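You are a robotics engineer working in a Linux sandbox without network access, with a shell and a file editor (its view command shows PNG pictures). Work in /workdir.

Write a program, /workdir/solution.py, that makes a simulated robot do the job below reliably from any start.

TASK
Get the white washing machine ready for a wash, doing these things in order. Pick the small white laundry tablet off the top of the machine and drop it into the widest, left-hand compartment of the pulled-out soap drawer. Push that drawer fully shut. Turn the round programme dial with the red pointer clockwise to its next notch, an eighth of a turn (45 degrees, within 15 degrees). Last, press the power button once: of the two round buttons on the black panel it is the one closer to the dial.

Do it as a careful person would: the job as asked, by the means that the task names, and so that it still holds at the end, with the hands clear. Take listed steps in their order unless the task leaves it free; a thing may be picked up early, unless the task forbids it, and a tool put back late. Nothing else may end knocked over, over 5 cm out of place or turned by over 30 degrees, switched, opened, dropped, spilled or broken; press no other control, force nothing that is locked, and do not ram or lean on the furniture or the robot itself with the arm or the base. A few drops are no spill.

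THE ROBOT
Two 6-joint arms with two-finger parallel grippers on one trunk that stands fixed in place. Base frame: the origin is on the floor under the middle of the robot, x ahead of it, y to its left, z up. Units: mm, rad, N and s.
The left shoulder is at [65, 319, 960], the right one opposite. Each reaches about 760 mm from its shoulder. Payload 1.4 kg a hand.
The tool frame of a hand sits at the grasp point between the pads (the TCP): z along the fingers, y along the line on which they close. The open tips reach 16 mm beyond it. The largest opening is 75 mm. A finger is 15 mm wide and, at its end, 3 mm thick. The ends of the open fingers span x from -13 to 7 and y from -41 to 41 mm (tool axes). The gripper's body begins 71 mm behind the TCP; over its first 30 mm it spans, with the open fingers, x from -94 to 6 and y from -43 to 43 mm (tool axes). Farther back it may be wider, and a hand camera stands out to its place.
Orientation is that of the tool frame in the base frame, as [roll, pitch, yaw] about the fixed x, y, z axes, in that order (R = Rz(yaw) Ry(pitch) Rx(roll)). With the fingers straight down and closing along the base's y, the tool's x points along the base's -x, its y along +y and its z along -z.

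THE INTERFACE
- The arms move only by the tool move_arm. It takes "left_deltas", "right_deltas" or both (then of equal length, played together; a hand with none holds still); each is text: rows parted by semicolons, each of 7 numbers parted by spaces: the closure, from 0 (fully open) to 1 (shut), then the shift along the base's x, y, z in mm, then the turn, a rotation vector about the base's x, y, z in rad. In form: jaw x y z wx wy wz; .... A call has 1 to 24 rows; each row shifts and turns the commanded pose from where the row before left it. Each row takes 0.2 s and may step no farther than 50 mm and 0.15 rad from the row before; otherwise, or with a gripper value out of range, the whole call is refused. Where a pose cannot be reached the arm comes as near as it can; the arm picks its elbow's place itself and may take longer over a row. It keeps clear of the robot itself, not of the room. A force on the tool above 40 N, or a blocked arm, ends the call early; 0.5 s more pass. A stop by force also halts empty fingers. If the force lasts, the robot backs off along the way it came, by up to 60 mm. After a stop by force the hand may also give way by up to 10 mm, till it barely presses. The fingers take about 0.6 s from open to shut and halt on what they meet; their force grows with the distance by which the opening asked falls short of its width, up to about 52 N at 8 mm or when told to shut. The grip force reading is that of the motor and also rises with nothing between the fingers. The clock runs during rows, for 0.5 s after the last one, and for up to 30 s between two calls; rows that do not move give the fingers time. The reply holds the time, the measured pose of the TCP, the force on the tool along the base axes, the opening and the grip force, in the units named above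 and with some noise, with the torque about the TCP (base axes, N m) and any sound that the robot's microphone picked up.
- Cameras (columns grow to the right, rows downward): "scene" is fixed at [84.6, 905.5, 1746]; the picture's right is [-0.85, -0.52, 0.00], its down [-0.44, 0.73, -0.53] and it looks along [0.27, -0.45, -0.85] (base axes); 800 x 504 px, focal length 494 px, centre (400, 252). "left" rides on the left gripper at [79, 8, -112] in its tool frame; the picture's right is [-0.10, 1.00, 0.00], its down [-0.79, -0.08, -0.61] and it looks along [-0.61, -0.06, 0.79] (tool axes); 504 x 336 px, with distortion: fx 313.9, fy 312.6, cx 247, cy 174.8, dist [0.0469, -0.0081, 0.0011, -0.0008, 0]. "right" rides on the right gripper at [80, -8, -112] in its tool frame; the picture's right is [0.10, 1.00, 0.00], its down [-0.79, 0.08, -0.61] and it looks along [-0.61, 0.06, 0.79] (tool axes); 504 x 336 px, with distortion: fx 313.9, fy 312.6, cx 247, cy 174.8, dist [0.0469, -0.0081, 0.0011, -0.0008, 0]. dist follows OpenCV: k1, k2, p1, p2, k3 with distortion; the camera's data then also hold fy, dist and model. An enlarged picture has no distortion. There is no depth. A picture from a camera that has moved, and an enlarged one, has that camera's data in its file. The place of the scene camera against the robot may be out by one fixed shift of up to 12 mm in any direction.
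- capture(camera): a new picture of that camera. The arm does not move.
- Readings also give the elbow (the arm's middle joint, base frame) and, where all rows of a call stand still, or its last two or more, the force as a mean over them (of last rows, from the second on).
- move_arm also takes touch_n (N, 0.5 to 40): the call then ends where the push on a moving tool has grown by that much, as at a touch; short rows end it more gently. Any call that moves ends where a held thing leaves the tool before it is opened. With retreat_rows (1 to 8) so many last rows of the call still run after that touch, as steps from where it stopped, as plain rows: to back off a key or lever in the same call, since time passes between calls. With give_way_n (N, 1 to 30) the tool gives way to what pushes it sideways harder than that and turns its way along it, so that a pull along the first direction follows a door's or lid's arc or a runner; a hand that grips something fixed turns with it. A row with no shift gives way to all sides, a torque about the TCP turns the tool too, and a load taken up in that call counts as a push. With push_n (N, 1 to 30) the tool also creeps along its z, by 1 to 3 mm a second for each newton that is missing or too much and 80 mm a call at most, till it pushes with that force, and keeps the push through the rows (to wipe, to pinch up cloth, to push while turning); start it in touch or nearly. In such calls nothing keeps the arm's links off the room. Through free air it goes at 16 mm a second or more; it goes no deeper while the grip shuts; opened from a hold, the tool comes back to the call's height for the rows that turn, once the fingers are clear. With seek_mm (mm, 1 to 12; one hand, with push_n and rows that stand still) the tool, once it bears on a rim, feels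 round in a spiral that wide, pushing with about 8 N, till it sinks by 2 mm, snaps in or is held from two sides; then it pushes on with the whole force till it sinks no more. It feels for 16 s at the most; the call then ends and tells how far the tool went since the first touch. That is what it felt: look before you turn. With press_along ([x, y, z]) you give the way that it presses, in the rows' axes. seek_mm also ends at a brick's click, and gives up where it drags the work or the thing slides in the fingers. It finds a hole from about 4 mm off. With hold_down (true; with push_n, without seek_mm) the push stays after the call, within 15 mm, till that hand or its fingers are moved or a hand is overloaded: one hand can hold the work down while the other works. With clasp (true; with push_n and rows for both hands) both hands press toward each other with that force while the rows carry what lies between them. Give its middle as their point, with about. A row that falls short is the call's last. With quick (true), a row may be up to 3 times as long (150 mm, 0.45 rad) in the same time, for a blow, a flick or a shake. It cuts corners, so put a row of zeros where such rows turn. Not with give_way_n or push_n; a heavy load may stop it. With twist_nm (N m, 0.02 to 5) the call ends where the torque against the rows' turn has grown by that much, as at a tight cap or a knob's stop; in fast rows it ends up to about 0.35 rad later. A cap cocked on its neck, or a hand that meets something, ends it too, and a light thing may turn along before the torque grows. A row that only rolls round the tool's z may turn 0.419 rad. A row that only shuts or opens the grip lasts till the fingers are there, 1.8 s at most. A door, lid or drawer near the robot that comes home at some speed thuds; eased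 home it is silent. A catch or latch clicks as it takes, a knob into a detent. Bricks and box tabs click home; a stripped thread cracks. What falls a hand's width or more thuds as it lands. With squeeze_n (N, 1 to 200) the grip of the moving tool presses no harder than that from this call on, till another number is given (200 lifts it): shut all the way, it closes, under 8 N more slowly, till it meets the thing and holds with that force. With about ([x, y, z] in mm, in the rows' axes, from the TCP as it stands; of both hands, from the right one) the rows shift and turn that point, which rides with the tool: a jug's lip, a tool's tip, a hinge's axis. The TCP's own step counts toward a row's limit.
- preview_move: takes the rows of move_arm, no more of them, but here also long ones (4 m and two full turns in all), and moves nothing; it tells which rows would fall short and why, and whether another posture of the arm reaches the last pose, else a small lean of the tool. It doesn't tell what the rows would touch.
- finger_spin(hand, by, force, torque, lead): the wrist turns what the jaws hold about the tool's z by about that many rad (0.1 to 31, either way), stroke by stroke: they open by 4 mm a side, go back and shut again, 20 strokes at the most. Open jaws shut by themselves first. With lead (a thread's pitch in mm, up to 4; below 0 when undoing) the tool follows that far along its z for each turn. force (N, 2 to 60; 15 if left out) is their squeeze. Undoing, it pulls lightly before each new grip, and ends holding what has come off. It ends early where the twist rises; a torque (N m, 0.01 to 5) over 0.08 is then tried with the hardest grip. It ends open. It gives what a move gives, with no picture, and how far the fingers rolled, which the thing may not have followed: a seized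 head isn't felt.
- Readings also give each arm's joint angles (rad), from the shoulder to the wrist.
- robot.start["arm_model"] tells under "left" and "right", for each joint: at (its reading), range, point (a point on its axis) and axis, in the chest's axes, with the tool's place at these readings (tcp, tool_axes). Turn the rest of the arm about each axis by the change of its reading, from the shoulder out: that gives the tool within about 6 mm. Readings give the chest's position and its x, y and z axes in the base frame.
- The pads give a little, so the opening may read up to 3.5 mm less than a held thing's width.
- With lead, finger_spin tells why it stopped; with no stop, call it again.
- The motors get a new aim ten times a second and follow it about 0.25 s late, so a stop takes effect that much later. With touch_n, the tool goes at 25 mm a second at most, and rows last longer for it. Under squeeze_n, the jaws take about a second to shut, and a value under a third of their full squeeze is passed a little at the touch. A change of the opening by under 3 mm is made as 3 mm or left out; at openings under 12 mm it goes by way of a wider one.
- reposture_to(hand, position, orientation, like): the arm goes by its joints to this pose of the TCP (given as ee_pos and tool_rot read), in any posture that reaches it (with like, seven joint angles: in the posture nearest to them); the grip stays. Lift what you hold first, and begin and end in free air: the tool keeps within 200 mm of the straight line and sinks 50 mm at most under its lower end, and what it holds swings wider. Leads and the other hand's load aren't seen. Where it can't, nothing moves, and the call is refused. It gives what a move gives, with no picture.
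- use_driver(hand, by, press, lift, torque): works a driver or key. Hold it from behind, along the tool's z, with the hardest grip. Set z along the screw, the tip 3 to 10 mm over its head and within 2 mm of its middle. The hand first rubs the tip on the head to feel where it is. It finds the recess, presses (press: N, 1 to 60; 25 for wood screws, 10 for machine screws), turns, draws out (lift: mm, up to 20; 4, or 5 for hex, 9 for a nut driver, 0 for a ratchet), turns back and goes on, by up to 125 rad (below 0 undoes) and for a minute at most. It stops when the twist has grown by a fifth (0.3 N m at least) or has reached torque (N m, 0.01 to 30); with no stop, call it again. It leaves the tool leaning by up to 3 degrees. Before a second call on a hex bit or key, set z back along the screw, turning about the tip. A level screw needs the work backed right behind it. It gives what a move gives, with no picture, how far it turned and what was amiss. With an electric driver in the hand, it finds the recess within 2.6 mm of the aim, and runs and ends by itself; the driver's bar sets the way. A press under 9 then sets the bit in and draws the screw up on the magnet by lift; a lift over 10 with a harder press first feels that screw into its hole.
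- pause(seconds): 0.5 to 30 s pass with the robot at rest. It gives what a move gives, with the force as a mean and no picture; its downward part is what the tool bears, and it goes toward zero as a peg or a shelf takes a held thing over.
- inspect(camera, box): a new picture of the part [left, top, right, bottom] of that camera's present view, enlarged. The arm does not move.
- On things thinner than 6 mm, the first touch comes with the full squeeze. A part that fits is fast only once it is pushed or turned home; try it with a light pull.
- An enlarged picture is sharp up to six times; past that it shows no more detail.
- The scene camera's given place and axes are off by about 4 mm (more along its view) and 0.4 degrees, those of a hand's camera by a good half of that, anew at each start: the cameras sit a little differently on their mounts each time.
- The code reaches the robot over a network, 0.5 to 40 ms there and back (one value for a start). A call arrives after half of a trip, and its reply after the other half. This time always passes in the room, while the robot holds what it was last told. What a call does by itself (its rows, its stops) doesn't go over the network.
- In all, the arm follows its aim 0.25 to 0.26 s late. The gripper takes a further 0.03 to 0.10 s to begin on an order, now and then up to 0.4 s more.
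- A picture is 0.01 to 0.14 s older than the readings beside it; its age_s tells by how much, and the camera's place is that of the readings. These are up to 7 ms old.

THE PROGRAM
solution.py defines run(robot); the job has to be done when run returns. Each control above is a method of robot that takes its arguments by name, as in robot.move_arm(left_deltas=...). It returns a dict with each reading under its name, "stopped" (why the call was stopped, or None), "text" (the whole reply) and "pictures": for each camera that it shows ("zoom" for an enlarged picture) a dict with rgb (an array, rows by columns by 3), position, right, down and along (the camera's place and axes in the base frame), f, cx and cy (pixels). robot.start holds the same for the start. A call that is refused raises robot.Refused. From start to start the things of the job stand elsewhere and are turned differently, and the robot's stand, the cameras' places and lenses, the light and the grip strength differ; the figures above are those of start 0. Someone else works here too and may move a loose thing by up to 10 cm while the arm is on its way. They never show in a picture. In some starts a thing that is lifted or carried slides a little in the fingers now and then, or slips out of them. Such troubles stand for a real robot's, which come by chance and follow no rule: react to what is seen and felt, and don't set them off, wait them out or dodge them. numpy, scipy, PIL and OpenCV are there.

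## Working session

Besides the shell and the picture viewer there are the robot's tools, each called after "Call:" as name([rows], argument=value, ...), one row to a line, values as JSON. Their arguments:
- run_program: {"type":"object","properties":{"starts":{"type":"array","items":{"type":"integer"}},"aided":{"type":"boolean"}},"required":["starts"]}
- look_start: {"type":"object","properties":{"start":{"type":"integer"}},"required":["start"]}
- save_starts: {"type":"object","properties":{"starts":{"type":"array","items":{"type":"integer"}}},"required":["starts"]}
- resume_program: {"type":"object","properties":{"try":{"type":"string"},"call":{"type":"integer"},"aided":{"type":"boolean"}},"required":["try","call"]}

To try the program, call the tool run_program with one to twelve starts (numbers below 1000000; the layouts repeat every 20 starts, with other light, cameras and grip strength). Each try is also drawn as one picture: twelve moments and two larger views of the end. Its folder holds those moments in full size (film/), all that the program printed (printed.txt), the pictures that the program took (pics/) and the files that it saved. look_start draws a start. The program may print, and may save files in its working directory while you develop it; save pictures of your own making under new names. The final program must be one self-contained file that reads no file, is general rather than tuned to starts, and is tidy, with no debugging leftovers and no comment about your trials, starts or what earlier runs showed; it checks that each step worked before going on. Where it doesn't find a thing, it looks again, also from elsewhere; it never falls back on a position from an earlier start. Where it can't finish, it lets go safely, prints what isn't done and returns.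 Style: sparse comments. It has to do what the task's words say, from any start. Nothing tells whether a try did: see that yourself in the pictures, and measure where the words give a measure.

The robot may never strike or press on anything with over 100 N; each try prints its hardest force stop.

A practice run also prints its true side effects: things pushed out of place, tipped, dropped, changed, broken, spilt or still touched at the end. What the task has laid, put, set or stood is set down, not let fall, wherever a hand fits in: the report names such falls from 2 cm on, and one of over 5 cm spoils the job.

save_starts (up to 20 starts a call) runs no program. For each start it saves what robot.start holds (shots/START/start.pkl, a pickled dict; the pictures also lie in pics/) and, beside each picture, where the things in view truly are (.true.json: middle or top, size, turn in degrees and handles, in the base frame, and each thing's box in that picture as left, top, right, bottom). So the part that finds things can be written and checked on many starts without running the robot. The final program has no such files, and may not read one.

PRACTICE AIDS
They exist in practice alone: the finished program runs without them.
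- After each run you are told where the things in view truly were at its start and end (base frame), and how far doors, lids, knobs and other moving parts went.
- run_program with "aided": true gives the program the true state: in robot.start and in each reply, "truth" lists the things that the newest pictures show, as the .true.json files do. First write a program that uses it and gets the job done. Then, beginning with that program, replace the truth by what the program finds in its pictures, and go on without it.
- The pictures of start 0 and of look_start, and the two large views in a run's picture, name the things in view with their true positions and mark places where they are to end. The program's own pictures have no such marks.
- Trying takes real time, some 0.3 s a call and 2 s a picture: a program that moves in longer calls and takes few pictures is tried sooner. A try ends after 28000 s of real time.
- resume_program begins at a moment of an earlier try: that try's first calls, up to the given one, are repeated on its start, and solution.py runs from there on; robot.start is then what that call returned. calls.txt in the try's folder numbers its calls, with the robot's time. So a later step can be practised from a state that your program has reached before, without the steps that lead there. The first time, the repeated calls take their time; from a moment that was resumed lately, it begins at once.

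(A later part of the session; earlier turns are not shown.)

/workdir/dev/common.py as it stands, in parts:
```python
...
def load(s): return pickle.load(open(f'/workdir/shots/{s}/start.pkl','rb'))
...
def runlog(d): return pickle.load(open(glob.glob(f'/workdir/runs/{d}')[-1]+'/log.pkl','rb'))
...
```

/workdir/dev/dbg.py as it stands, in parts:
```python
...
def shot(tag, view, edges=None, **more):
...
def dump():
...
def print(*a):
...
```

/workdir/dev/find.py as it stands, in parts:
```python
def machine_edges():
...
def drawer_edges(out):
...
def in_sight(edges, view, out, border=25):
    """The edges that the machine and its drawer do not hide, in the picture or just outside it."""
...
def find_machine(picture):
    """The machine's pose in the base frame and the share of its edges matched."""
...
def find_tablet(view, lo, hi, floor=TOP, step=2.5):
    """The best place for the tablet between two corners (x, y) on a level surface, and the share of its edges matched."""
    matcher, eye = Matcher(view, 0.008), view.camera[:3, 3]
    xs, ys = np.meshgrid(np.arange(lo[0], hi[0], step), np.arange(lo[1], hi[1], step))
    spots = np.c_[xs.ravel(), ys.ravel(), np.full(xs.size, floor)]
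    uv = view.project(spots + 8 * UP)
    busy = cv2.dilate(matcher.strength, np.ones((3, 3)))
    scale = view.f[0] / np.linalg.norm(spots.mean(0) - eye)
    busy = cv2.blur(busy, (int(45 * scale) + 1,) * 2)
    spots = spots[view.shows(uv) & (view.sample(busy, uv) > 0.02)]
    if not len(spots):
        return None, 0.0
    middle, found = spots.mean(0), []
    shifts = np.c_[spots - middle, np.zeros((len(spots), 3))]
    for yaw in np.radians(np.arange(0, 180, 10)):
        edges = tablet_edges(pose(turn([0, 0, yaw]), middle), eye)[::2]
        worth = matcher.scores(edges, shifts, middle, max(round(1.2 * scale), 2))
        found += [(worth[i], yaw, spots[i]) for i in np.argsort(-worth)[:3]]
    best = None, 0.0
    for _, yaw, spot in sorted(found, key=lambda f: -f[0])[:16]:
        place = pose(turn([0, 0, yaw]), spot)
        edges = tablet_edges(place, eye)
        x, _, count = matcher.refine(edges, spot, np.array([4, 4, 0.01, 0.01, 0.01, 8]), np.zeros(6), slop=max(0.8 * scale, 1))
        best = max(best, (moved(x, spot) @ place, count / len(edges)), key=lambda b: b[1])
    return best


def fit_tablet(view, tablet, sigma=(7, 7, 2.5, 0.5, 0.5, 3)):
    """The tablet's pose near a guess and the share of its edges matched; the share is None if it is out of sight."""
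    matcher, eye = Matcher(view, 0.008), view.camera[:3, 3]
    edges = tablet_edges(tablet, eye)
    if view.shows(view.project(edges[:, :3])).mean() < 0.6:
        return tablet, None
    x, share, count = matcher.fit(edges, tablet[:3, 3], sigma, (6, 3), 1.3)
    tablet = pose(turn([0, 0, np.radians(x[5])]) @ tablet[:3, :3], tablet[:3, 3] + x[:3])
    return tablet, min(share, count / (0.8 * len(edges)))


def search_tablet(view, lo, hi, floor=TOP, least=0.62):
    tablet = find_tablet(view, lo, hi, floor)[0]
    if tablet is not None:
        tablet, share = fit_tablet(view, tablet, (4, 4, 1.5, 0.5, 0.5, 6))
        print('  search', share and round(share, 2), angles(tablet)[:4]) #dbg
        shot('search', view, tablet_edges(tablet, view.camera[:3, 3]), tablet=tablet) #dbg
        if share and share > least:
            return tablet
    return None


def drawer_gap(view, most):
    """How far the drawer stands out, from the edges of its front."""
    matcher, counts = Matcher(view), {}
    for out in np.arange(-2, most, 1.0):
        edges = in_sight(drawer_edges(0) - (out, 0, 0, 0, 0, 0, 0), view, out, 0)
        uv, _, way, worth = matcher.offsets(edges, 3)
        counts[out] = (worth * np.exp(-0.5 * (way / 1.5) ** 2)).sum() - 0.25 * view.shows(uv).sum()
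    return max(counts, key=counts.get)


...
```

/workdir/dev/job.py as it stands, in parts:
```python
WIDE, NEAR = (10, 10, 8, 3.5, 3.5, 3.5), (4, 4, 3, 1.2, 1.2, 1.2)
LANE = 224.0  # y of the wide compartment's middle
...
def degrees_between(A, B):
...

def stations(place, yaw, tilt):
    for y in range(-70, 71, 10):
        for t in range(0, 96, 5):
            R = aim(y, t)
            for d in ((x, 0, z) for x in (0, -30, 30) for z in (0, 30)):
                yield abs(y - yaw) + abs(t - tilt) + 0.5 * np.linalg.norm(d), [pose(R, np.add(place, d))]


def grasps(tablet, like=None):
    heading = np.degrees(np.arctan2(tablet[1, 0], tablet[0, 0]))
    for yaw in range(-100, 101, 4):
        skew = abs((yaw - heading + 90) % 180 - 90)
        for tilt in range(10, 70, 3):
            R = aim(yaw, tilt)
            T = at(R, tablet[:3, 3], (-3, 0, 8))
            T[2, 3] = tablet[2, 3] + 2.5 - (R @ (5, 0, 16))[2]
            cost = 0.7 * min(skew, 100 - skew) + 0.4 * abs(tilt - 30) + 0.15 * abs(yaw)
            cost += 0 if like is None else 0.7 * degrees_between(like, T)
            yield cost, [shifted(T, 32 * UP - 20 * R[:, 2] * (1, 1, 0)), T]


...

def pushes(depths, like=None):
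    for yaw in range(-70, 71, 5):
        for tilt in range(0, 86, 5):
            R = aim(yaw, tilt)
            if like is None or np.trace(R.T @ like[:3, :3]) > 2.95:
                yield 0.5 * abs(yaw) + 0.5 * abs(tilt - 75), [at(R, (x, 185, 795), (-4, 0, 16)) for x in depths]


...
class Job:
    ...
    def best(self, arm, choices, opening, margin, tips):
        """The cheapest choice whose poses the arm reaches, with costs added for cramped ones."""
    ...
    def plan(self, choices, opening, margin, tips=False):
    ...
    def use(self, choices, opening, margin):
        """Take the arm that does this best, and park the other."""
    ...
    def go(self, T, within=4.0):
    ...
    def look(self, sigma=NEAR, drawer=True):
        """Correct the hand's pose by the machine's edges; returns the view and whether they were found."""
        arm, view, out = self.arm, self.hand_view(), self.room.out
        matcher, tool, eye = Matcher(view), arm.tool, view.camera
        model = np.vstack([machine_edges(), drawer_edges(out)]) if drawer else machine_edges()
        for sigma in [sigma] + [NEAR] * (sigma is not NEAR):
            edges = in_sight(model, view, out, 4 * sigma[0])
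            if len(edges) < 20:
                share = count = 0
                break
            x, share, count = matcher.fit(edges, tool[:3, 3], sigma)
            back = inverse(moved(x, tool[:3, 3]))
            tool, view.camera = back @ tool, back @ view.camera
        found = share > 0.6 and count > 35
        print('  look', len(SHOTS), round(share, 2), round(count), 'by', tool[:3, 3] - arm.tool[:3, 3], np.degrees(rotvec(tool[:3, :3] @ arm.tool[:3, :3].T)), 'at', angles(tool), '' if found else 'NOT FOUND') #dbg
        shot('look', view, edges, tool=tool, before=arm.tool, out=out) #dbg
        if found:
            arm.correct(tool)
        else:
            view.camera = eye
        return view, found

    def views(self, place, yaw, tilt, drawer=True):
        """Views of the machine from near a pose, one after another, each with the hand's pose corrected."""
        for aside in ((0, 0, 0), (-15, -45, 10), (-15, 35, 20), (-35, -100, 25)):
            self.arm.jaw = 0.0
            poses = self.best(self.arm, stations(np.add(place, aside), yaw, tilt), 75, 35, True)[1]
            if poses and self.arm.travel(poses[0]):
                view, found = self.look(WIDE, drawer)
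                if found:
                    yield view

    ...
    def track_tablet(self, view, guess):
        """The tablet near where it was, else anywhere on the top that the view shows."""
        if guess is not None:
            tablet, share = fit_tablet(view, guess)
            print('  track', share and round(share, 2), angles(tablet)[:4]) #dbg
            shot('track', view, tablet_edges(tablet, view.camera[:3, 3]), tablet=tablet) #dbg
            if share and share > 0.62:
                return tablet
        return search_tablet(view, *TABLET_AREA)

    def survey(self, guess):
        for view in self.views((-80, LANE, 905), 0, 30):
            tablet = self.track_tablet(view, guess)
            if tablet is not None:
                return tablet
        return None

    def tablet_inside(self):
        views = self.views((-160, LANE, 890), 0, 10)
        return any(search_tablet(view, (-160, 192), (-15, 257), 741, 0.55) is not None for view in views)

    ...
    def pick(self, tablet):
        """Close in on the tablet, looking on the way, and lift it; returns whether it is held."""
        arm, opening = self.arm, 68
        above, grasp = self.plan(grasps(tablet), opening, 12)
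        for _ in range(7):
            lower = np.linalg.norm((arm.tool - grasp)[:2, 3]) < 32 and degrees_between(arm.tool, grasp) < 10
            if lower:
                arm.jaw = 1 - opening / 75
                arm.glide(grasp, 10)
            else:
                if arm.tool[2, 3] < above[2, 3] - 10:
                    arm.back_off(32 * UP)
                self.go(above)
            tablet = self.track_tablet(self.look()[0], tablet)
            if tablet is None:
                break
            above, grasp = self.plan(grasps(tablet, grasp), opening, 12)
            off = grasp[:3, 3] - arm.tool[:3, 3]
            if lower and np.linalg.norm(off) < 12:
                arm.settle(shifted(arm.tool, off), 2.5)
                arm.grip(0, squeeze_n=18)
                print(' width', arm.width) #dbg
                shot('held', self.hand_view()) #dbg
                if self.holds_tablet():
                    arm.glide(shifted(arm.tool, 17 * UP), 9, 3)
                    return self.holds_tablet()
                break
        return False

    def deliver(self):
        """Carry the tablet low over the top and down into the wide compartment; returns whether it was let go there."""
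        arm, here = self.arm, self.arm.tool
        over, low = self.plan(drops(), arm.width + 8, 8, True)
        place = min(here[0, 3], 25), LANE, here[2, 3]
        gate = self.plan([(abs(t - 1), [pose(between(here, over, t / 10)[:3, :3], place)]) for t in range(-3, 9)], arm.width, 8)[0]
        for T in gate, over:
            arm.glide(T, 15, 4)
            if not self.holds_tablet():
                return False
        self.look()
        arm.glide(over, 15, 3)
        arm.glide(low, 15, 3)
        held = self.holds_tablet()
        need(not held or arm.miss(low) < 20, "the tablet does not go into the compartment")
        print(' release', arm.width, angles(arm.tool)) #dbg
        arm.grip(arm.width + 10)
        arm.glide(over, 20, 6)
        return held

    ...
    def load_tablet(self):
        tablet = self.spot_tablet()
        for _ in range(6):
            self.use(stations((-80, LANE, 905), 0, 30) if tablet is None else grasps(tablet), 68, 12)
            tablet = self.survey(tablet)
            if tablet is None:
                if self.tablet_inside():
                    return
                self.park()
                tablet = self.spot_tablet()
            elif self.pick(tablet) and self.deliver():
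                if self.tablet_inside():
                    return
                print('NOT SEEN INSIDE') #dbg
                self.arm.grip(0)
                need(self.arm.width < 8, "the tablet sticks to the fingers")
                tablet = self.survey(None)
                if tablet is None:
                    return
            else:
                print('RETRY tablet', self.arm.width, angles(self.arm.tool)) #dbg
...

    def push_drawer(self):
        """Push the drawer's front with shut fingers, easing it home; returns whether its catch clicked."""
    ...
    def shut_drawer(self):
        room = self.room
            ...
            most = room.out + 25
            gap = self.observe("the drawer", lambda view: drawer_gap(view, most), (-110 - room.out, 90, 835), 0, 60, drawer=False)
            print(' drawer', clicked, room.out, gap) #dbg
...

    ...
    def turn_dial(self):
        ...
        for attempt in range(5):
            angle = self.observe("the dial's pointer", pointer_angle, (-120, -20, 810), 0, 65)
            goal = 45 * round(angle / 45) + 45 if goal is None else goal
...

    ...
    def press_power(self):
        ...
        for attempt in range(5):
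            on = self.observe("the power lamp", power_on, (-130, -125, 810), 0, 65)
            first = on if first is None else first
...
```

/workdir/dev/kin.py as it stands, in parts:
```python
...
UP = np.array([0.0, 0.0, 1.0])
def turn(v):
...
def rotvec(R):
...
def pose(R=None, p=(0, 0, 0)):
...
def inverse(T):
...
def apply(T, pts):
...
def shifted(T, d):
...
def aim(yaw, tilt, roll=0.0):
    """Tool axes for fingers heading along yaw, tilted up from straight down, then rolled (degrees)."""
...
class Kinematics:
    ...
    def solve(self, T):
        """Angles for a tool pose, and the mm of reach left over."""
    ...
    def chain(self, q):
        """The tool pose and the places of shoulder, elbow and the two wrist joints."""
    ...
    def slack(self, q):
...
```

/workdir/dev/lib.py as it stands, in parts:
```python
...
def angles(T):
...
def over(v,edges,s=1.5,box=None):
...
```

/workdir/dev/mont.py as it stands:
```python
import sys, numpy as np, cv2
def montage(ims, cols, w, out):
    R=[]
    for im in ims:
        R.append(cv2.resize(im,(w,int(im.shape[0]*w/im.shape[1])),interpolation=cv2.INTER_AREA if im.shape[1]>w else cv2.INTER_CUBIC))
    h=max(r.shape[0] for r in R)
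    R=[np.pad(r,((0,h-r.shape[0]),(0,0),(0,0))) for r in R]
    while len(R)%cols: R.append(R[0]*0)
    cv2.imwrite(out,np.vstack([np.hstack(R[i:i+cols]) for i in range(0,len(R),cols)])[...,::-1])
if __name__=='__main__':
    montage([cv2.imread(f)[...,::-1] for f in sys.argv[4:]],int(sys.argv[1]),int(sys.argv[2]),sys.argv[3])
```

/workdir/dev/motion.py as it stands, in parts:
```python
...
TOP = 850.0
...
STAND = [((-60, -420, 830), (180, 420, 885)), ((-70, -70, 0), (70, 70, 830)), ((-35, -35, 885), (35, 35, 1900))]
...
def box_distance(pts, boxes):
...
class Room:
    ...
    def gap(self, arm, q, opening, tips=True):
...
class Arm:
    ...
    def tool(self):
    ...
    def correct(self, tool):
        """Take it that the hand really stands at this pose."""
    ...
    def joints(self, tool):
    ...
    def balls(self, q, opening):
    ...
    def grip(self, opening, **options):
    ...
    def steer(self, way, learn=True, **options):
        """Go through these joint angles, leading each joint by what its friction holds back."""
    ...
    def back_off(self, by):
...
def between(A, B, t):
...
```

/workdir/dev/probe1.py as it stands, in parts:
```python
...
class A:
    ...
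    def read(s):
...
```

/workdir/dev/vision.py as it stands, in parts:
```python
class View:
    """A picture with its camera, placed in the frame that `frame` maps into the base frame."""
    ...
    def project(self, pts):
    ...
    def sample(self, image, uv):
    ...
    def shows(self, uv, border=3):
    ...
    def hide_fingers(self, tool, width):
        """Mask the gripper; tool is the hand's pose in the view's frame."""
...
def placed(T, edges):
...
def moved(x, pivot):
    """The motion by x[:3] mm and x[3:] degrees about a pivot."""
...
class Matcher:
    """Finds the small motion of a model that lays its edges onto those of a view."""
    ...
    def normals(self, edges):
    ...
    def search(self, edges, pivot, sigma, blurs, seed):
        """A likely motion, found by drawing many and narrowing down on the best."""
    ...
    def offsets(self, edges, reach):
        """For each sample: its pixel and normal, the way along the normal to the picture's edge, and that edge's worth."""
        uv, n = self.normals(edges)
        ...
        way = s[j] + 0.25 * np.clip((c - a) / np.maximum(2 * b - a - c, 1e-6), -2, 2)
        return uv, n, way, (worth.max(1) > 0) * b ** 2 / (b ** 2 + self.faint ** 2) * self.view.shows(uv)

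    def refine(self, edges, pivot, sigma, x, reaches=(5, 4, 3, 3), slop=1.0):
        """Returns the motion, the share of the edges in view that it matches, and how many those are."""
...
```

View /tmp/a.png

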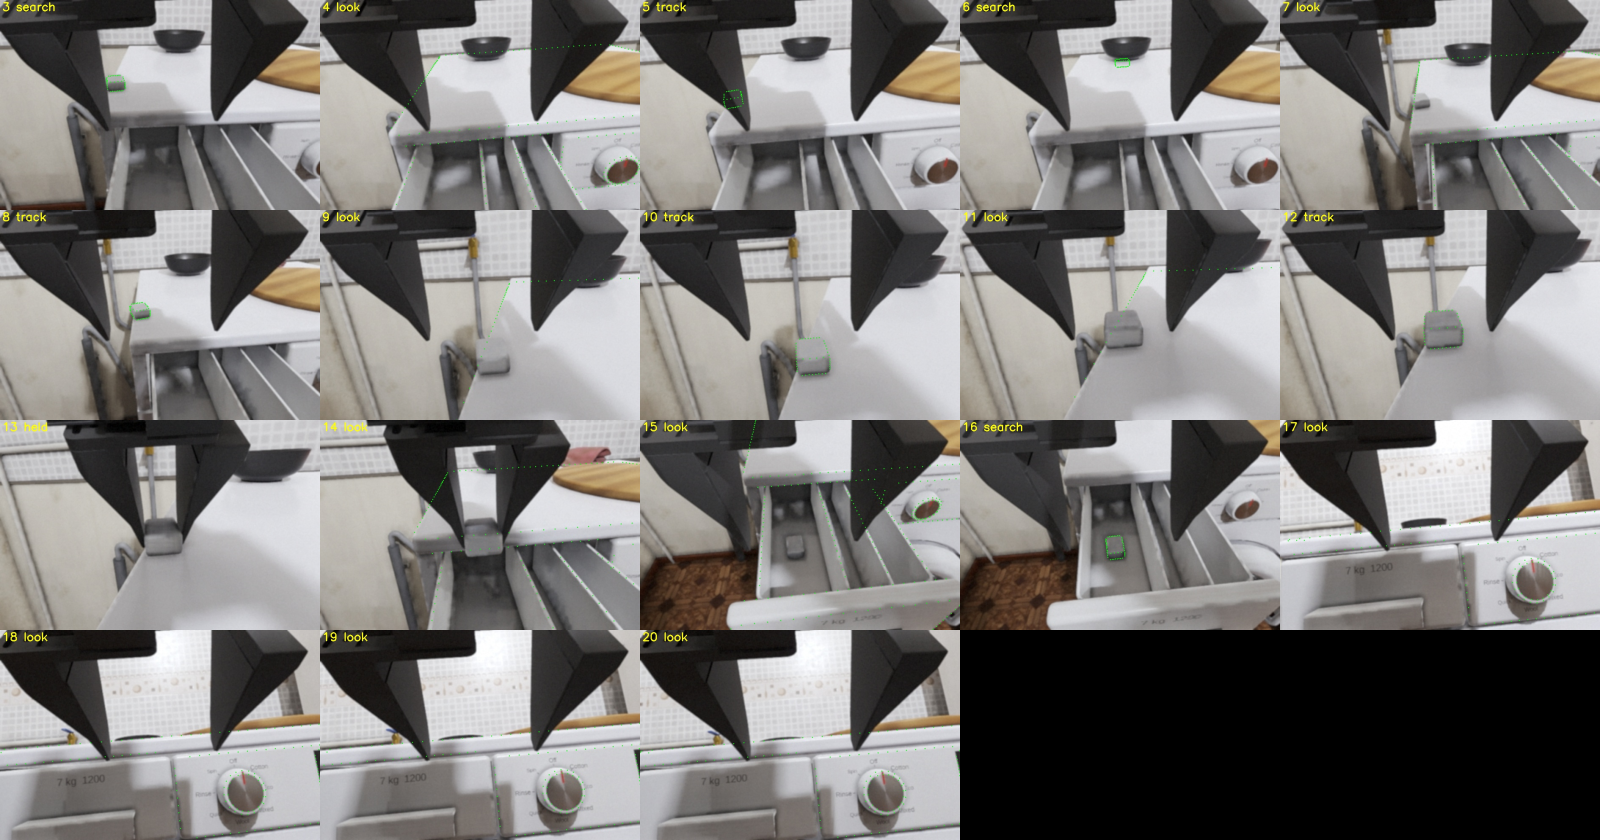

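```bash
cd /workdir/dev; grep -h "stopped in" ../runs/012_start0/trace.txt | head -1 | cut -c1-330; python - <<'E'
s=open('job.py').read()
i=s.index('def stations'); j=s.index('def grasps')
s=s[:i]+'''def stations(focus, back, tilt):
    """The hand stands back from a point that it is to see between its fingers."""
    for yaw in range(-60, 61, 10):
        way = turn([0, 0, np.radians(yaw)])
        for t in range(0, 96, 5):
            R = aim(yaw, t)
            for d in ((x, 0, z) for x in (0, -30, 30) for z in (0, 30)):
                yield abs(yaw) + abs(t - tilt) + 0.5 * np.linalg.norm(d), [pose(R, focus + way @ np.add(back, d))]


'''+s[j:]
s=s.replace('''def pushes(''','''def gates(here):
    """At the front edge of the top, in line with the wide compartment."""
    for yaw in range(-60, 61, 5):
        for tilt in range(10, 71, 5):
            for x in (25, 10, -5):
                T = pose(aim(yaw, tilt), (x, LANE, here[2, 3]))
                yield degrees_between(here, T) + 0.3 * abs(yaw) + 0.5 * (25 - x), [T]


def pushes(''')
s=s.replace('''        place = min(here[0, 3], 25), LANE, here[2, 3]
        gate = self.plan([(abs(t - 1), [pose(between(here, over, t / 10)[:3, :3], place)]) for t in range(-3, 9)], arm.width, 8)[0]
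''','''        gate = self.plan(gates(here), arm.width, 8)[0]
''')
s=s.replace('''    def views(self, place, yaw, tilt, drawer=True):
        """Views of the machine from near a pose, one after another, each with the hand's pose corrected."""
        for aside in ((0, 0, 0), (-15, -45, 10), (-15, 35, 20), (-35, -100, 25)):
            self.arm.jaw = 0.0
            poses = self.best(self.arm, stations(np.add(place, aside), yaw, tilt), 75, 35, True)[1]
''','''    def views(self, focus, back, tilt, drawer=True):
        """Views of a point and then of its surroundings, each with the hand's pose corrected."""
        for aside in ((0, 0, 0), (-15, -45, 10), (-15, 35, 20), (-35, -100, 25)):
            self.arm.jaw = 0.0
            poses = self.best(self.arm, stations(np.add(focus, aside), back, tilt), 75, 35, True)[1]
''')
s=s.replace('''            if share and share > 0.62:
                return tablet
''','''            if share is None or share > 0.62:
                return tablet if share else None
''')
s=s.replace('''        for view in self.views((-80, LANE, 905), 0, 30):
''','''        x, y = (60, LANE) if guess is None else guess[:2, 3]
        for view in self.views((x, y, TOP), (-80 - x, 0, 55), 30):
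''')
s=s.replace("self.views((-160, LANE, 890), 0, 10)","self.views((-80, LANE, 741), (-80, 0, 150), 10)")
s=s.replace("stations((-80, LANE, 905), 0, 30) if","stations((60, LANE, TOP), (-140, 0, 55), 30) if")
s=s.replace("(-110 - room.out, 90, 835), 0, 60, drawer=False)","(-room.out, 110, 820), (-75, 0, 60), 30, drawer=False)")
s=s.replace("(-120, -20, 810), 0, 65)","(0, -20, 776), (-120, 0, 35), 65)")
s=s.replace("(-130, -125, 810), 0, 65)","(0, -125, 776), (-130, 0, 35), 65)")
s=s.replace('''            if tablet is None:
                break
            above, grasp''','''            if tablet is None:
                break
            arm.correct(shifted(arm.tool, (TOP - tablet[2, 3]) * UP))
            tablet[2, 3] = TOP
            above, grasp''')
s=s.replace("tablet[2, 3] + 2.5 - (R","TOP + 2.5 - (R")
open('job.py','w').write(s)
s=open('find.py').read()
s=s.replace('''    return tablet, min(share, count / (0.8 * len(edges)))''','''    inside = view.project(apply(tablet, [(x, y, z) for x in (-9, 0, 9) for y in (-6, 6) for z in (6, 10)]))
    colour = np.array([np.median(view.sample(view.rgb[..., i].astype(float), inside)) for i in range(3)])
    white = colour.min() > max(0.68 * colour.max(), 0.17 * np.percentile(view.rgb, 90))
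    print('  colour', colour, np.percentile(view.rgb, 90), white) #dbg
    return tablet, white * min(share, count / (0.8 * len(edges)))''')
s=s.replace("least=0.62","least=0.68")
open('find.py','w').write(s)
E
cat > exp1.py <<'E'

def run(robot):
    job=Job(robot); job.find_machine(); room=job.room
    job.use(pushes((-218,-192)),0,15); arm=job.arm
    job.tablet_inside()
    for end in (-22,-9,None):
        if end is None: job.push_drawer()
        else:
            arm.jaw=1.0
            T=job.plan(pushes((-room.out-28,-room.out-2)),0,15)[0]; job.go(T)
            for x in np.linspace(-room.out-28,end,int(room.out/15)+3)[1:]:
                room.out=min(room.out,-x-2); T=job.plan(pushes([x],T),0,15)[0]; arm.steer([arm.joints(T)[0]])
            arm.back_off((-35,0,0))
        for v in job.views((0,110,820),(-75,0,60),30,drawer=False):
            t=[x['now'] for x in robot.capture(camera='scene')['truth'] if x['name'].endswith('soap drawer')]
            print('RETRY',room.out,drawer_gap(v,40),t); shot('gap',v,None,truth=t); break
    dump()
E
cat kin.py dbg.py motion.py vision.py find.py job.py exp1.py > ../solution.py
```

```text
   call 104 says ['stopped in row 1 (left hand): the force on the tool passed its limit at 40 N (the readings are from after the stop); the commanded pose is now the measured one'] stopped in row 1 (left hand): the force on the tool passed its limit at 40 N (the readings are from after the stop); the commanded pose is now the me
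```

Call:
run_program(starts=[3,2,10], aided=true)

```text
start 3: the program crashed; ended at 17 s after 13 calls; force stops 0; side effects: none; picture: runs/013_start3/film.png
truly, at the start (base frame, mm): laundry tablet middle [337.0, 770.0, 858.0], turned -54.0 degrees; washing machine soap drawer inside top [214.0, 616.0, 741.0], turned -45.0 degrees; washing machine soap drawer middle [229.0, 569.0, 770.0], slid to 190.0 (shut 0.0, open 200.0); washing machine program dial middle [426.0, 511.0, 776.0], turned to 0.0 degrees (shut 0.0, open 315.0); washing machine power button middle [541.0, 407.0, 760.0], slid to -0.0 (shut 0.0, open 2.0)
truly, at the end (base frame, mm): laundry tablet middle [337.0, 770.0, 858.0], turned -54.0 degrees; washing machine soap drawer inside top [214.0, 616.0, 741.0], turned -45.0 degrees; washing machine soap drawer middle [229.0, 569.0, 770.0], slid to 190.0 (shut 0.0, open 200.0); washing machine program dial middle [426.0, 511.0, 776.0], turned to 0.0 degrees (shut 0.0, open 315.0); washing machine power button middle [541.0, 407.0, 760.0], slid to -0.0 (shut 0.0, open 2.0)
truly, parts that move: washing machine soap drawer slides from 0 (shut) to 200 (open) mm: 190 at the start, 190 to 190 on the way, 190 at the end; washing machine program dial turns from 0 (shut) to 315 (open) degrees: 0 at the start, 0 to 0 on the way, 0 at the end; washing machine power button slides from 0 (shut) to 2 (open) mm: -0 at the start, -0 to -0 on the way, -0 at the end
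Traceback (most recent call last):
  File "solution.py", line 1203, in run
    T=job.plan(pushes((-room.out-28,-room.out-2)),0,15)[0]; job.go(T)
                                                            ~~~~~~^^^
  File "solution.py", line 901, in go
    need(self.arm.travel(T, within), "the way is blocked")
    ~~~~^^^^^^^^^^^^^^^^^^^^^^^^^^^^^^^^^^^^^^^^^^^^^^^^^^
  File "solution.py", line 758, in need
    raise Trouble(what)
<run_path>.Trouble: the way is blocked

start 2: the program crashed; ended at 15 s after 6 calls; force stops 0; side effects: none; picture: runs/013_start2/film.png
truly, at the start (base frame, mm): laundry tablet middle [683.0, -308.0, 858.0], turned -42.0 degrees; washing machine soap drawer inside top [652.0, -178.0, 741.0], turned -135.0 degrees; washing machine soap drawer middle [604.0, -193.0, 770.0], slid to 190.0 (shut 0.0, open 200.0); washing machine program dial middle [546.0, -391.0, 776.0], turned to 0.0 degrees (shut 0.0, open 315.0); washing machine power button middle [443.0, -506.0, 760.0], slid to -0.0 (shut 0.0, open 2.0); fridge freezer door middle [322.0, 418.0, 1238.0], turned to 0.0 degrees (shut 0.0, open 112.0); washing machine start button middle [368.0, -580.0, 760.0], slid to -0.0 (shut 0.0, open 2.0)
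truly, at the end (base frame, mm): laundry tablet middle [683.0, -308.0, 858.0], turned -42.0 degrees; washing machine soap drawer inside top [657.0, -183.0, 741.0], turned -135.0 degrees; washing machine soap drawer middle [609.0, -198.0, 770.0], slid to 183.0 (shut 0.0, open 200.0); washing machine program dial middle [546.0, -391.0, 776.0], turned to 0.0 degrees (shut 0.0, open 315.0); washing machine power button middle [443.0, -506.0, 760.0], slid to -0.0 (shut 0.0, open 2.0); washing machine start button middle [368.0, -580.0, 760.0], slid to -0.0 (shut 0.0, open 2.0)
truly, parts that move: washing machine soap drawer slides from 0 (shut) to 200 (open) mm: 190 at the start, 183 to 190 on the way, 183 at the end; washing machine program dial turns from 0 (shut) to 315 (open) degrees: 0 at the start, 0 to 0 on the way, 0 at the end; washing machine power button slides from 0 (shut) to 2 (open) mm: -0 at the start, -0 to -0 on the way, -0 at the end; fridge freezer door turns from 0 (shut) to 112 (open) degrees: 0 at the start, 0 to 0 on the way, 0 at the end; washing machine start button slides from 0 (shut) to 2 (open) mm: -0 at the start, -0 to -0 on the way, -0 at the end
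Traceback (most recent call last):
  File "solution.py", line 1203, in run
    T=job.plan(pushes((-room.out-28,-room.out-2)),0,15)[0]; job.go(T)
                                                            ~~~~~~^^^
  File "solution.py", line 901, in go
    need(self.arm.travel(T, within), "the way is blocked")
    ~~~~^^^^^^^^^^^^^^^^^^^^^^^^^^^^^^^^^^^^^^^^^^^^^^^^^^
  File "solution.py", line 758, in need
    raise Trouble(what)
<run_path>.Trouble: the way is blocked

start 10: the program ran to its end; ended at 54 s after 44 calls; force stops 1, the hardest at 40 N; side effects: none; picture: runs/013_start10/film.png
truly, at the start (base frame, mm): laundry tablet middle [741.0, 332.0, 858.0], turned 146.0 degrees; washing machine soap drawer middle [564.0, 341.0, 770.0], slid to 190.0 (shut 0.0, open 200.0); washing machine program dial middle [663.0, 160.0, 776.0], turned to 0.0 degrees (shut 0.0, open 315.0); washing machine power button middle [671.0, 5.0, 760.0], slid to -0.0 (shut 0.0, open 2.0); electric kettle middle [737.0, -440.0, 931.0], turned -170.0 degrees; kettle lid middle [762.0, -436.0, 1046.0], turned to -0.0 degrees (shut 0.0, open 82.0)
truly, at the end (base frame, mm): laundry tablet middle [741.0, 332.0, 858.0], turned 146.0 degrees; washing machine soap drawer inside top [777.0, 385.0, 741.0], turned -90.0 degrees; washing machine soap drawer middle [754.0, 341.0, 770.0], slid to 0.0 (shut 0.0, open 200.0); washing machine program dial middle [663.0, 160.0, 776.0], turned to 0.0 degrees (shut 0.0, open 315.0); washing machine power button middle [671.0, 5.0, 760.0], slid to -0.0 (shut 0.0, open 2.0); kettle switch middle [672.0, -451.0, 837.0], turned to -0.0 degrees (shut 0.0, open 14.0); round wooden board middle [844.0, 61.0, 858.0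], turned -60.0 degrees; electric kettle middle [737.0, -440.0, 931.0], turned -170.0 degrees; kettle lid middle [762.0, -436.0, 1046.0], turned to -0.0 degrees (shut 0.0, open 82.0)
truly, parts that move: washing machine soap drawer slides from 0 (shut) to 200 (open) mm: 190 at the start, 0 to 190 on the way, 0 at the end; washing machine program dial turns from 0 (shut) to 315 (open) degrees: 0 at the start, 0 to 0 on the way, 0 at the end; washing machine power button slides from 0 (shut) to 2 (open) mm: -0 at the start, -0 to -0 on the way, -0 at the end; kettle lid turns from 0 (shut) to 82 (open) degrees: -0 at the start, -0 to -0 on the way, -0 at the end; washing machine door turns from 0 (shut) to 130 (open) degrees: 0 at the start, 0 to 0 on the way, 0 at the end; kettle switch turns from 0 (shut) to 14 (open) degrees: -0 at the start, -0 to -0 on the way, -0 at the end
RETRY 20.0 20.0 [19.8]
RETRY 7.0 12.0 [10.6]
RETRY 0 1.0 [0.0]
```

```bash
cd /workdir/runs; wc -l ../dev/{kin,motion,vision,find,job}.py; cut -c1-150 013_start3/trace.txt;  cut -c1-150 013_start2/trace.txt; tail -n 12 013_start10/trace.txt | cut -c1-150; cat 013_start2/calls.txt | cut -c1-100; ls 013_start2/film; cd ../dev; python mont.py 2 800 /tmp/a.png $(ls ../runs/013_start2/film/* | tail -n 3 | head -n 1) $(ls ../runs/013_start3/film/* | tail -n 3 | head -n 1) ../runs/013_start2/look00.jpg ../runs/013_start3/look00.jpg
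```

```text
  100 ../dev/kin.py
  236 ../dev/motion.py
  191 ../dev/vision.py
  188 ../dev/find.py
  449 ../dev/job.py
 1164 total
machine 0.88 [442.2 515.7   0.   45.2]
 use left [63. inf]
  look 0 0.73 131 by [ 6.5 -9.7 -1.3] [-2.7 -0.6  3.7] at [-153.5  214.5  888.9    3.4   10.8   -2.7] 
  colour [93.9 92.3 87.9] 172.0 True
  search 0.56 [-123.6  203.3  741.1   88.9]
machine 0.78 [ 546.5 -391.1    0.   -44.9]
 use left [20. 20.]
  look 0 0.7 160 by [-29.1   1.3   2.2] [5.7 0.9 0.5] at [-189.1  225.5  894.4    0.5   54.2    5.6] 
  colour [78.4 70.4 65. ] 215.0 True
  search 0.56 [-21.3 244.9 741.2  88.7]
   call 5 says ['stopped in row 1 (left hand): the arm was blocked (hand on something outside); the commanded pose is now the measured one'] stopped i
  colour [166.  168.9 173.2] 187.0 True
  search 0.56 [-29.7 252.4 741.1  -0.6]
  look 2 0.79 98 by [ 1.3  1.5 -1.7] [0.5 1.3 0.5] at [-74.6 112.5 879.1   0.6  28.4   0.7] 
RETRY 20.0 20.0 [19.8]
  look 4 0.78 111 by [-0.3 -0.2 -0.1] [-0.  -0.2  0. ] at [-72.3 110.9 879.3   0.2  30.2   0.3] 
RETRY 7.0 12.0 [10.6]
 push from [-51.5 185.  795.3  -0.   75.    0. ]
 push to [-28.5 185.  795.3  -0.   75.    0. ] [-0.6  1.2  0. ] [-5.4 -0.7  2.9] None
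   call 35 says ['heard: click', 'stopped in row 1 (left hand): the force on the tool passed its limit at 40 N (the readings are from after the stop);
  press 17.5 True stopped in row 1 (left hand): the force on the tool passed its limit at 40 N (the readings are from after the stop); the commanded p
  look 6 0.75 107 by [-0.   0.3 -0.9] [-0.  -0.7 -0.8] at [-73.9 110.4 878.4  -0.7  31.    0.1] 
RETRY 0 1.0 [0.0]
1 8.1 s move_arm
2 9.6 s move_arm
3 9.6 s inspect
4 13.2 s move_arm
5 13.9 s move_arm
6 15.2 s move_arm
00_0s.png
01_0s.png
02_8s.png
03_8s.png
04_8s.png
05_8s.png
06_13s.png
07_13s.png
08_13s.png
09_13s.png
10_15s.png
11_15s.png
```

View /tmp/a.png

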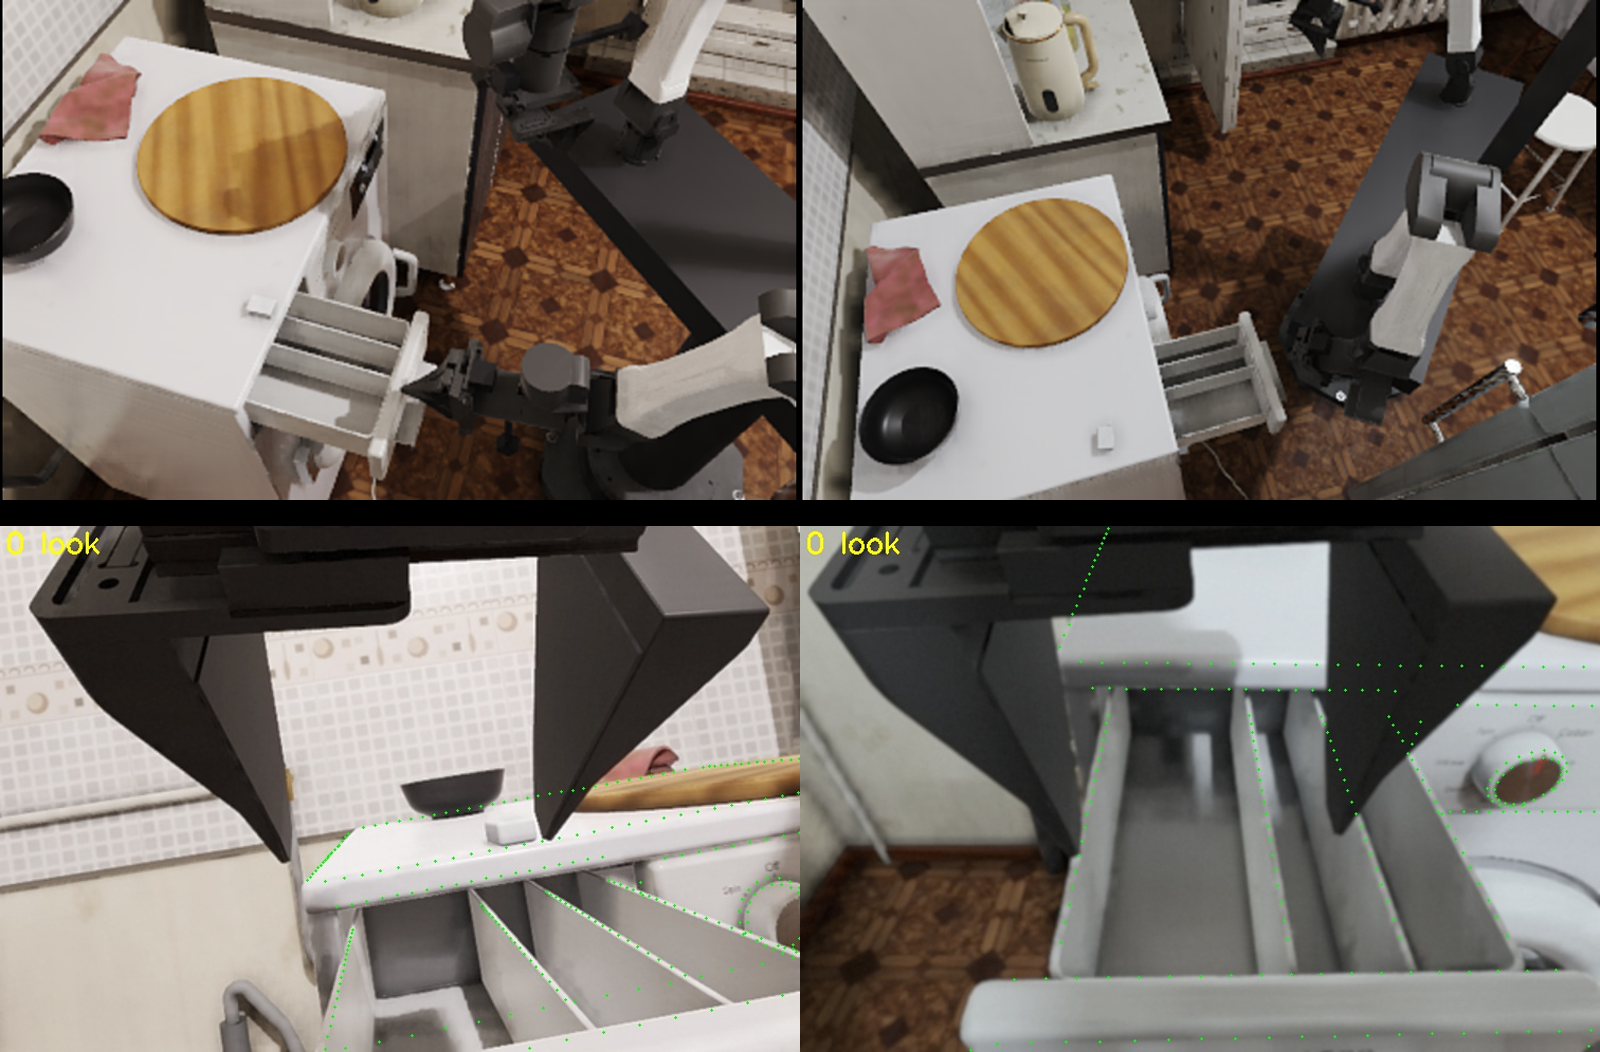

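```bash
cd /workdir/dev; python - <<'E'
from lib import *
L=runlog('013_start10')
import os; print(os.listdir('/workdir/runs/013_start2/pics'),os.listdir('/workdir/runs/013_start2'))
print(open(glob.glob('/workdir/runs/013_start2/pics/*zoom*.json')[0]).read()[:600])
E
cat ../runs/013_start3/calls.txt | tr '\n' ';'
```

```text
['004_zoom.png', '000_scene.png', '000_left.json', '000_left.png', '000_scene.json', '000_right.png', '004_zoom.json', '000_right.json'] ['film', 'calls.txt', 'solution.py', 'look01.jpg', 'look00.jpg', 'trace.txt', 'printed.txt', 'pics', 'film.png']
{"position": [499.3, -16.7, 891.0], "right": [0.7422, 0.6656, 0.0774], "down": [-0.0873, -0.0185, 0.996], "along": [0.6644, -0.746, 0.0444], "f": 312.5, "cx": 246.9, "cy": 172.6, "age_s": 0.047}
1 4.8 s move_arm;2 4.9 s inspect;3 9.7 s move_arm;4 10.4 s move_arm;5 11.2 s move_arm;6 11.9 s move_arm;7 12.7 s move_arm;8 13.4 s move_arm;9 14.2 s move_arm;10 14.9 s move_arm;11 15.7 s move_arm;12 16.4 s move_arm;13 17.2 s move_arm;
```

```bash
cd /workdir/dev; cat > t8.py <<'E'
from lib import *
p=json.load(open('/workdir/runs/013_start2/pics/004_zoom.json')); p['rgb']=cv2.imread('/workdir/runs/013_start2/pics/004_zoom.png')[...,::-1]
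M=pose(turn([0,0,np.radians(-44.9)]),(546.5,-391.1,0)); v=View(p,M)
st=load(2); c=View(st['pictures']['left']).camera; mount=inverse(tool(st))@c; T=v.camera@inverse(mount); print(angles(T))
v.hide_fingers(T,75); m=Matcher(v)
model=np.vstack([machine_edges(),drawer_edges(190)])
e=in_sight(model,v,190,40); S=np.array(WIDE,float); res=[]
for seed in range(24):
    x=m.search(e,T[:3,3],S,(14,8,5,3)[seed%2:],seed); x,sh,n=m.refine(e,T[:3,3],S,x,slop=1.5)
    res.append((n*(1-.5/sh)/len(e)-.003*((x/S)**2).sum(),sh,n,x))
res.sort(key=lambda r:-r[0])
for r in res[::2]: print(np.round(r[:3],3),r[3].round(1))
x,sh,n=m.refine(e,T[:3,3],S,np.array([5,0,0,-5,0,0.]),slop=2)
montage([over(v,e),over(v,placed(moved(res[0][3],T[:3,3]),e))],2,756,'/tmp/a.png')
E
python t8.py
```

```text
[-160.04  223.77  892.03   -0.03   54.97   -0.17]
[  0.22   0.8  161.38] [ 9.5 -2.8  0.3 -4.6 -0.4 -0.8]
[  0.22   0.79 161.03] [ 9.7 -3.3  0.6 -4.4 -0.3 -0.7]
[  0.22   0.79 161.03] [ 9.7 -3.3  0.6 -4.4 -0.3 -0.7]
[  0.22   0.79 160.6 ] [ 9.6 -3.4  0.8 -4.3 -0.3 -0.7]
[  0.22   0.79 160.61] [ 9.6 -3.4  0.7 -4.3 -0.3 -0.7]
[  0.22   0.79 160.41] [ 9.7 -3.3  0.6 -4.4 -0.3 -0.7]
[  0.22   0.79 160.41] [ 9.7 -3.3  0.6 -4.4 -0.3 -0.7]
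[  0.11   0.66 148.71] [25.4 -2.   0.5 -5.6 -0.   0. ]
[  0.11   0.66 148.65] [25.4 -2.1  0.5 -5.6 -0.   0. ]
[  0.11   0.66 148.6 ] [25.4 -2.1  0.5 -5.6 -0.   0. ]
[  0.11   0.65 148.38] [25.5 -2.   0.5 -5.6 -0.   0. ]
[  0.1    0.65 147.31] [25.1 -2.   0.6 -5.6  0.  -0. ]
```

View /tmp/a.png

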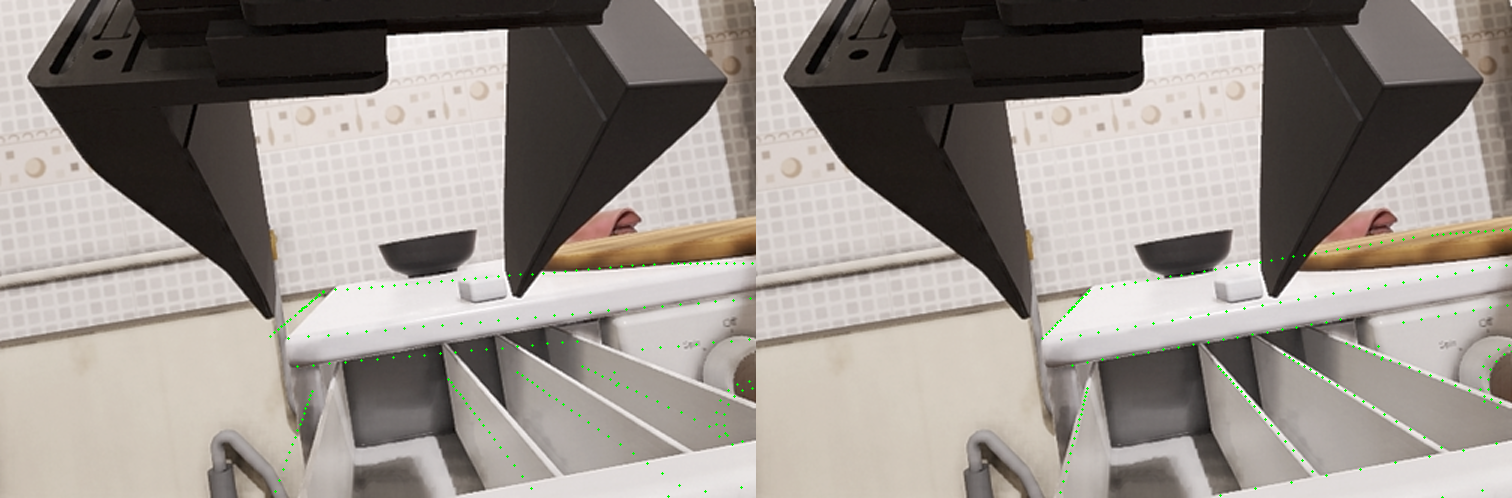

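```bash
cd /workdir/dev; python - <<'E'
s=open('vision.py').read()
i=s.index("    def refine(")
s=s[:i]+'''    def slopes(self, edges, pivot, x):
        """Pixels that each sample moves along its normal for each part of the motion."""
        uv, n = self.normals(placed(moved(x, pivot), edges))
        return np.array([((self.view.project(apply(moved(x + d * 0.05, pivot), edges[:, :3])) - uv) * n).sum(1) / 0.05
                         for d in np.eye(6)]).T

    def refine(self, edges, pivot, sigma, x, slop):
        """Returns the motion, the share of the edges in view that it matches, and how many those are."""
        for reach in (5, 4, 3, 3):
            _, way, worth = self.offsets(placed(moved(x, pivot), edges), reach * slop)
            J, dx = self.slopes(edges, pivot, x), np.zeros(6)
            for _ in range(5):
                w = worth / (1 + ((way - J @ dx) / (0.35 * reach * slop)) ** 2) ** 2 / (2.5 * slop) ** 2
                dx = np.linalg.solve(J.T @ (J * w[:, None]) + np.diag(1 / sigma ** 2), J.T @ (w * way) - x / sigma ** 2)
            x = x + dx
        count, shown = self.matched(placed(moved(x, pivot), edges), slop)
        return x, count / max(shown, 1), count

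    def matched(self, edges, slop):
        """How many samples lie on an edge of the picture, and how many are in view."""
        uv, way, worth = self.offsets(edges, 3 * slop)
        return (worth * np.exp(-0.5 * (way / (1.3 * slop)) ** 2)).sum(), self.view.shows(uv).sum()

    def fit(self, edges, pivot, sigma, blurs=(14, 8, 5, 3), slop=1.5, tries=6):
        """The best of several searches, tried again along the directions that the view fixes least."""
        def merit(found):
            x, share, count = found
            return count * (1 - 0.5 / max(share, 0.01)) / len(edges) - 0.003 * ((x / sigma) ** 2).sum()

        sigma = np.array(sigma, float)
        starts = [np.zeros(6)] + [self.search(edges, pivot, sigma, blurs[seed % 2:], seed) for seed in range(tries)]
        best = max((self.refine(edges, pivot, sigma, x, slop) for x in starts), key=merit)
        J = self.slopes(edges, pivot, best[0]) * sigma
        loose = np.linalg.eigh(J.T @ J)[1].T[:2] * sigma
        starts = [best[0] + k * d for d in loose for k in (-2, -1.3, -0.6, 0.6, 1.3, 2)]
        return max([best] + [self.refine(edges, pivot, sigma, x, slop) for x in starts], key=merit)
'''
s=s.replace("return uv, n, way, (worth","return uv, way, (worth").replace("its pixel and normal, the way along the normal","its pixel, the way along its normal")
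open('vision.py','w').write(s)
s=open('find.py').read()
s=s.replace("np.zeros(6), slop=max(0.8 * scale, 1))","np.zeros(6), max(0.8 * scale, 1))")
s=s.replace("""        uv, _, way, worth = matcher.offsets(edges, 3)
        counts[out] = (worth * np.exp(-0.5 * (way / 1.5) ** 2)).sum() - 0.25 * view.shows(uv).sum()
""","""        count, shown = matcher.matched(edges, 1.1)
        counts[out] = count - 0.25 * shown
""")
open('find.py','w').write(s)
s=open('job.py').read()
s=s.replace("matcher.fit(edges, tool[:3, 3], sigma)","matcher.fit(edges, tool[:3, 3], sigma, tries=4 if sigma is NEAR else 16)")
s=s.replace("741, 0.55)","741)")
open('job.py','w').write(s)
E
cat > exp1.py <<'E'

def run(robot):
    job=Job(robot); job.find_machine(); room=job.room
    job.use(pushes((-218,-192)),0,15); arm=job.arm
    job.tablet_inside(); arm.grip(0)
    T=job.plan(pushes((-room.out-28,-room.out-2)),0,15)[0]
    def prev(T):
        q=arm.joints(T)[0]; G=arm.kin.chain(q)[0]; b=arm.balls(q,0); d=box_distance(b[:,:3],STAND)-b[:,3]
        step=np.r_[G[:3,3]-arm.aimed[:3,3],rotvec(G[:3,:3]@arm.aimed[:3,:3].T)]
        r=robot.preview_move(left_deltas=' '.join(f'{v:.4f}' for v in [1,*step]))
        print(angles(T).round(),'slack',round(arm.kin.slack(q),2),'stand',round(d.min()),d.argmin(),'gap',round(room.gap(arm,q,0,False)),r['text'][:330].replace('\n','|'))
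    prev(T)
    n=0
    for c,P in pushes((-218,)):
        q,left=arm.joints(P[0]); b=arm.balls(q,0); d=(box_distance(b[:,:3],STAND)-b[:,3]).min()
        if left>4 and arm.kin.slack(q)>.05 and d>0:
            n+=1
            if n%5==0: prev(P[0])
    dump()
E
cat kin.py dbg.py motion.py vision.py find.py job.py exp1.py > ../solution.py
```

```text
(no output)
```

Call:
run_program(starts=[3], aided=true)

```text
start 3: the program ran to its end; ended at 24 s after 46 calls; force stops 0; side effects: none; picture: runs/014_start3/film.png
truly, at the start (base frame, mm): laundry tablet middle [337.0, 770.0, 858.0], turned -54.0 degrees; washing machine soap drawer inside top [214.0, 616.0, 741.0], turned -45.0 degrees; washing machine soap drawer middle [229.0, 569.0, 770.0], slid to 190.0 (shut 0.0, open 200.0); washing machine program dial middle [426.0, 511.0, 776.0], turned to 0.0 degrees (shut 0.0, open 315.0); washing machine power button middle [541.0, 407.0, 760.0], slid to -0.0 (shut 0.0, open 2.0)
truly, at the end (base frame, mm): laundry tablet middle [337.0, 770.0, 858.0], turned -54.0 degrees; washing machine soap drawer inside top [214.0, 616.0, 741.0], turned -45.0 degrees; washing machine soap drawer middle [229.0, 569.0, 770.0], slid to 190.0 (shut 0.0, open 200.0); washing machine program dial middle [426.0, 511.0, 776.0], turned to 0.0 degrees (shut 0.0, open 315.0); washing machine power button middle [541.0, 407.0, 760.0], slid to -0.0 (shut 0.0, open 2.0); round wooden board middle [624.0, 569.0, 858.0], turned -15.0 degrees
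truly, parts that move: washing machine soap drawer slides from 0 (shut) to 200 (open) mm: 190 at the start, 190 to 190 on the way, 190 at the end; washing machine program dial turns from 0 (shut) to 315 (open) degrees: 0 at the start, 0 to 0 on the way, 0 at the end; washing machine power button slides from 0 (shut) to 2 (open) mm: -0 at the start, -0 to -0 on the way, -0 at the end
solution.py:124: RuntimeWarning: invalid value encountered in arccos
  return np.r_[T[:3,3], np.degrees([np.arctan2(-y[0],y[1]), np.arccos(-z[2]), np.arcsin(y[2])])]
```

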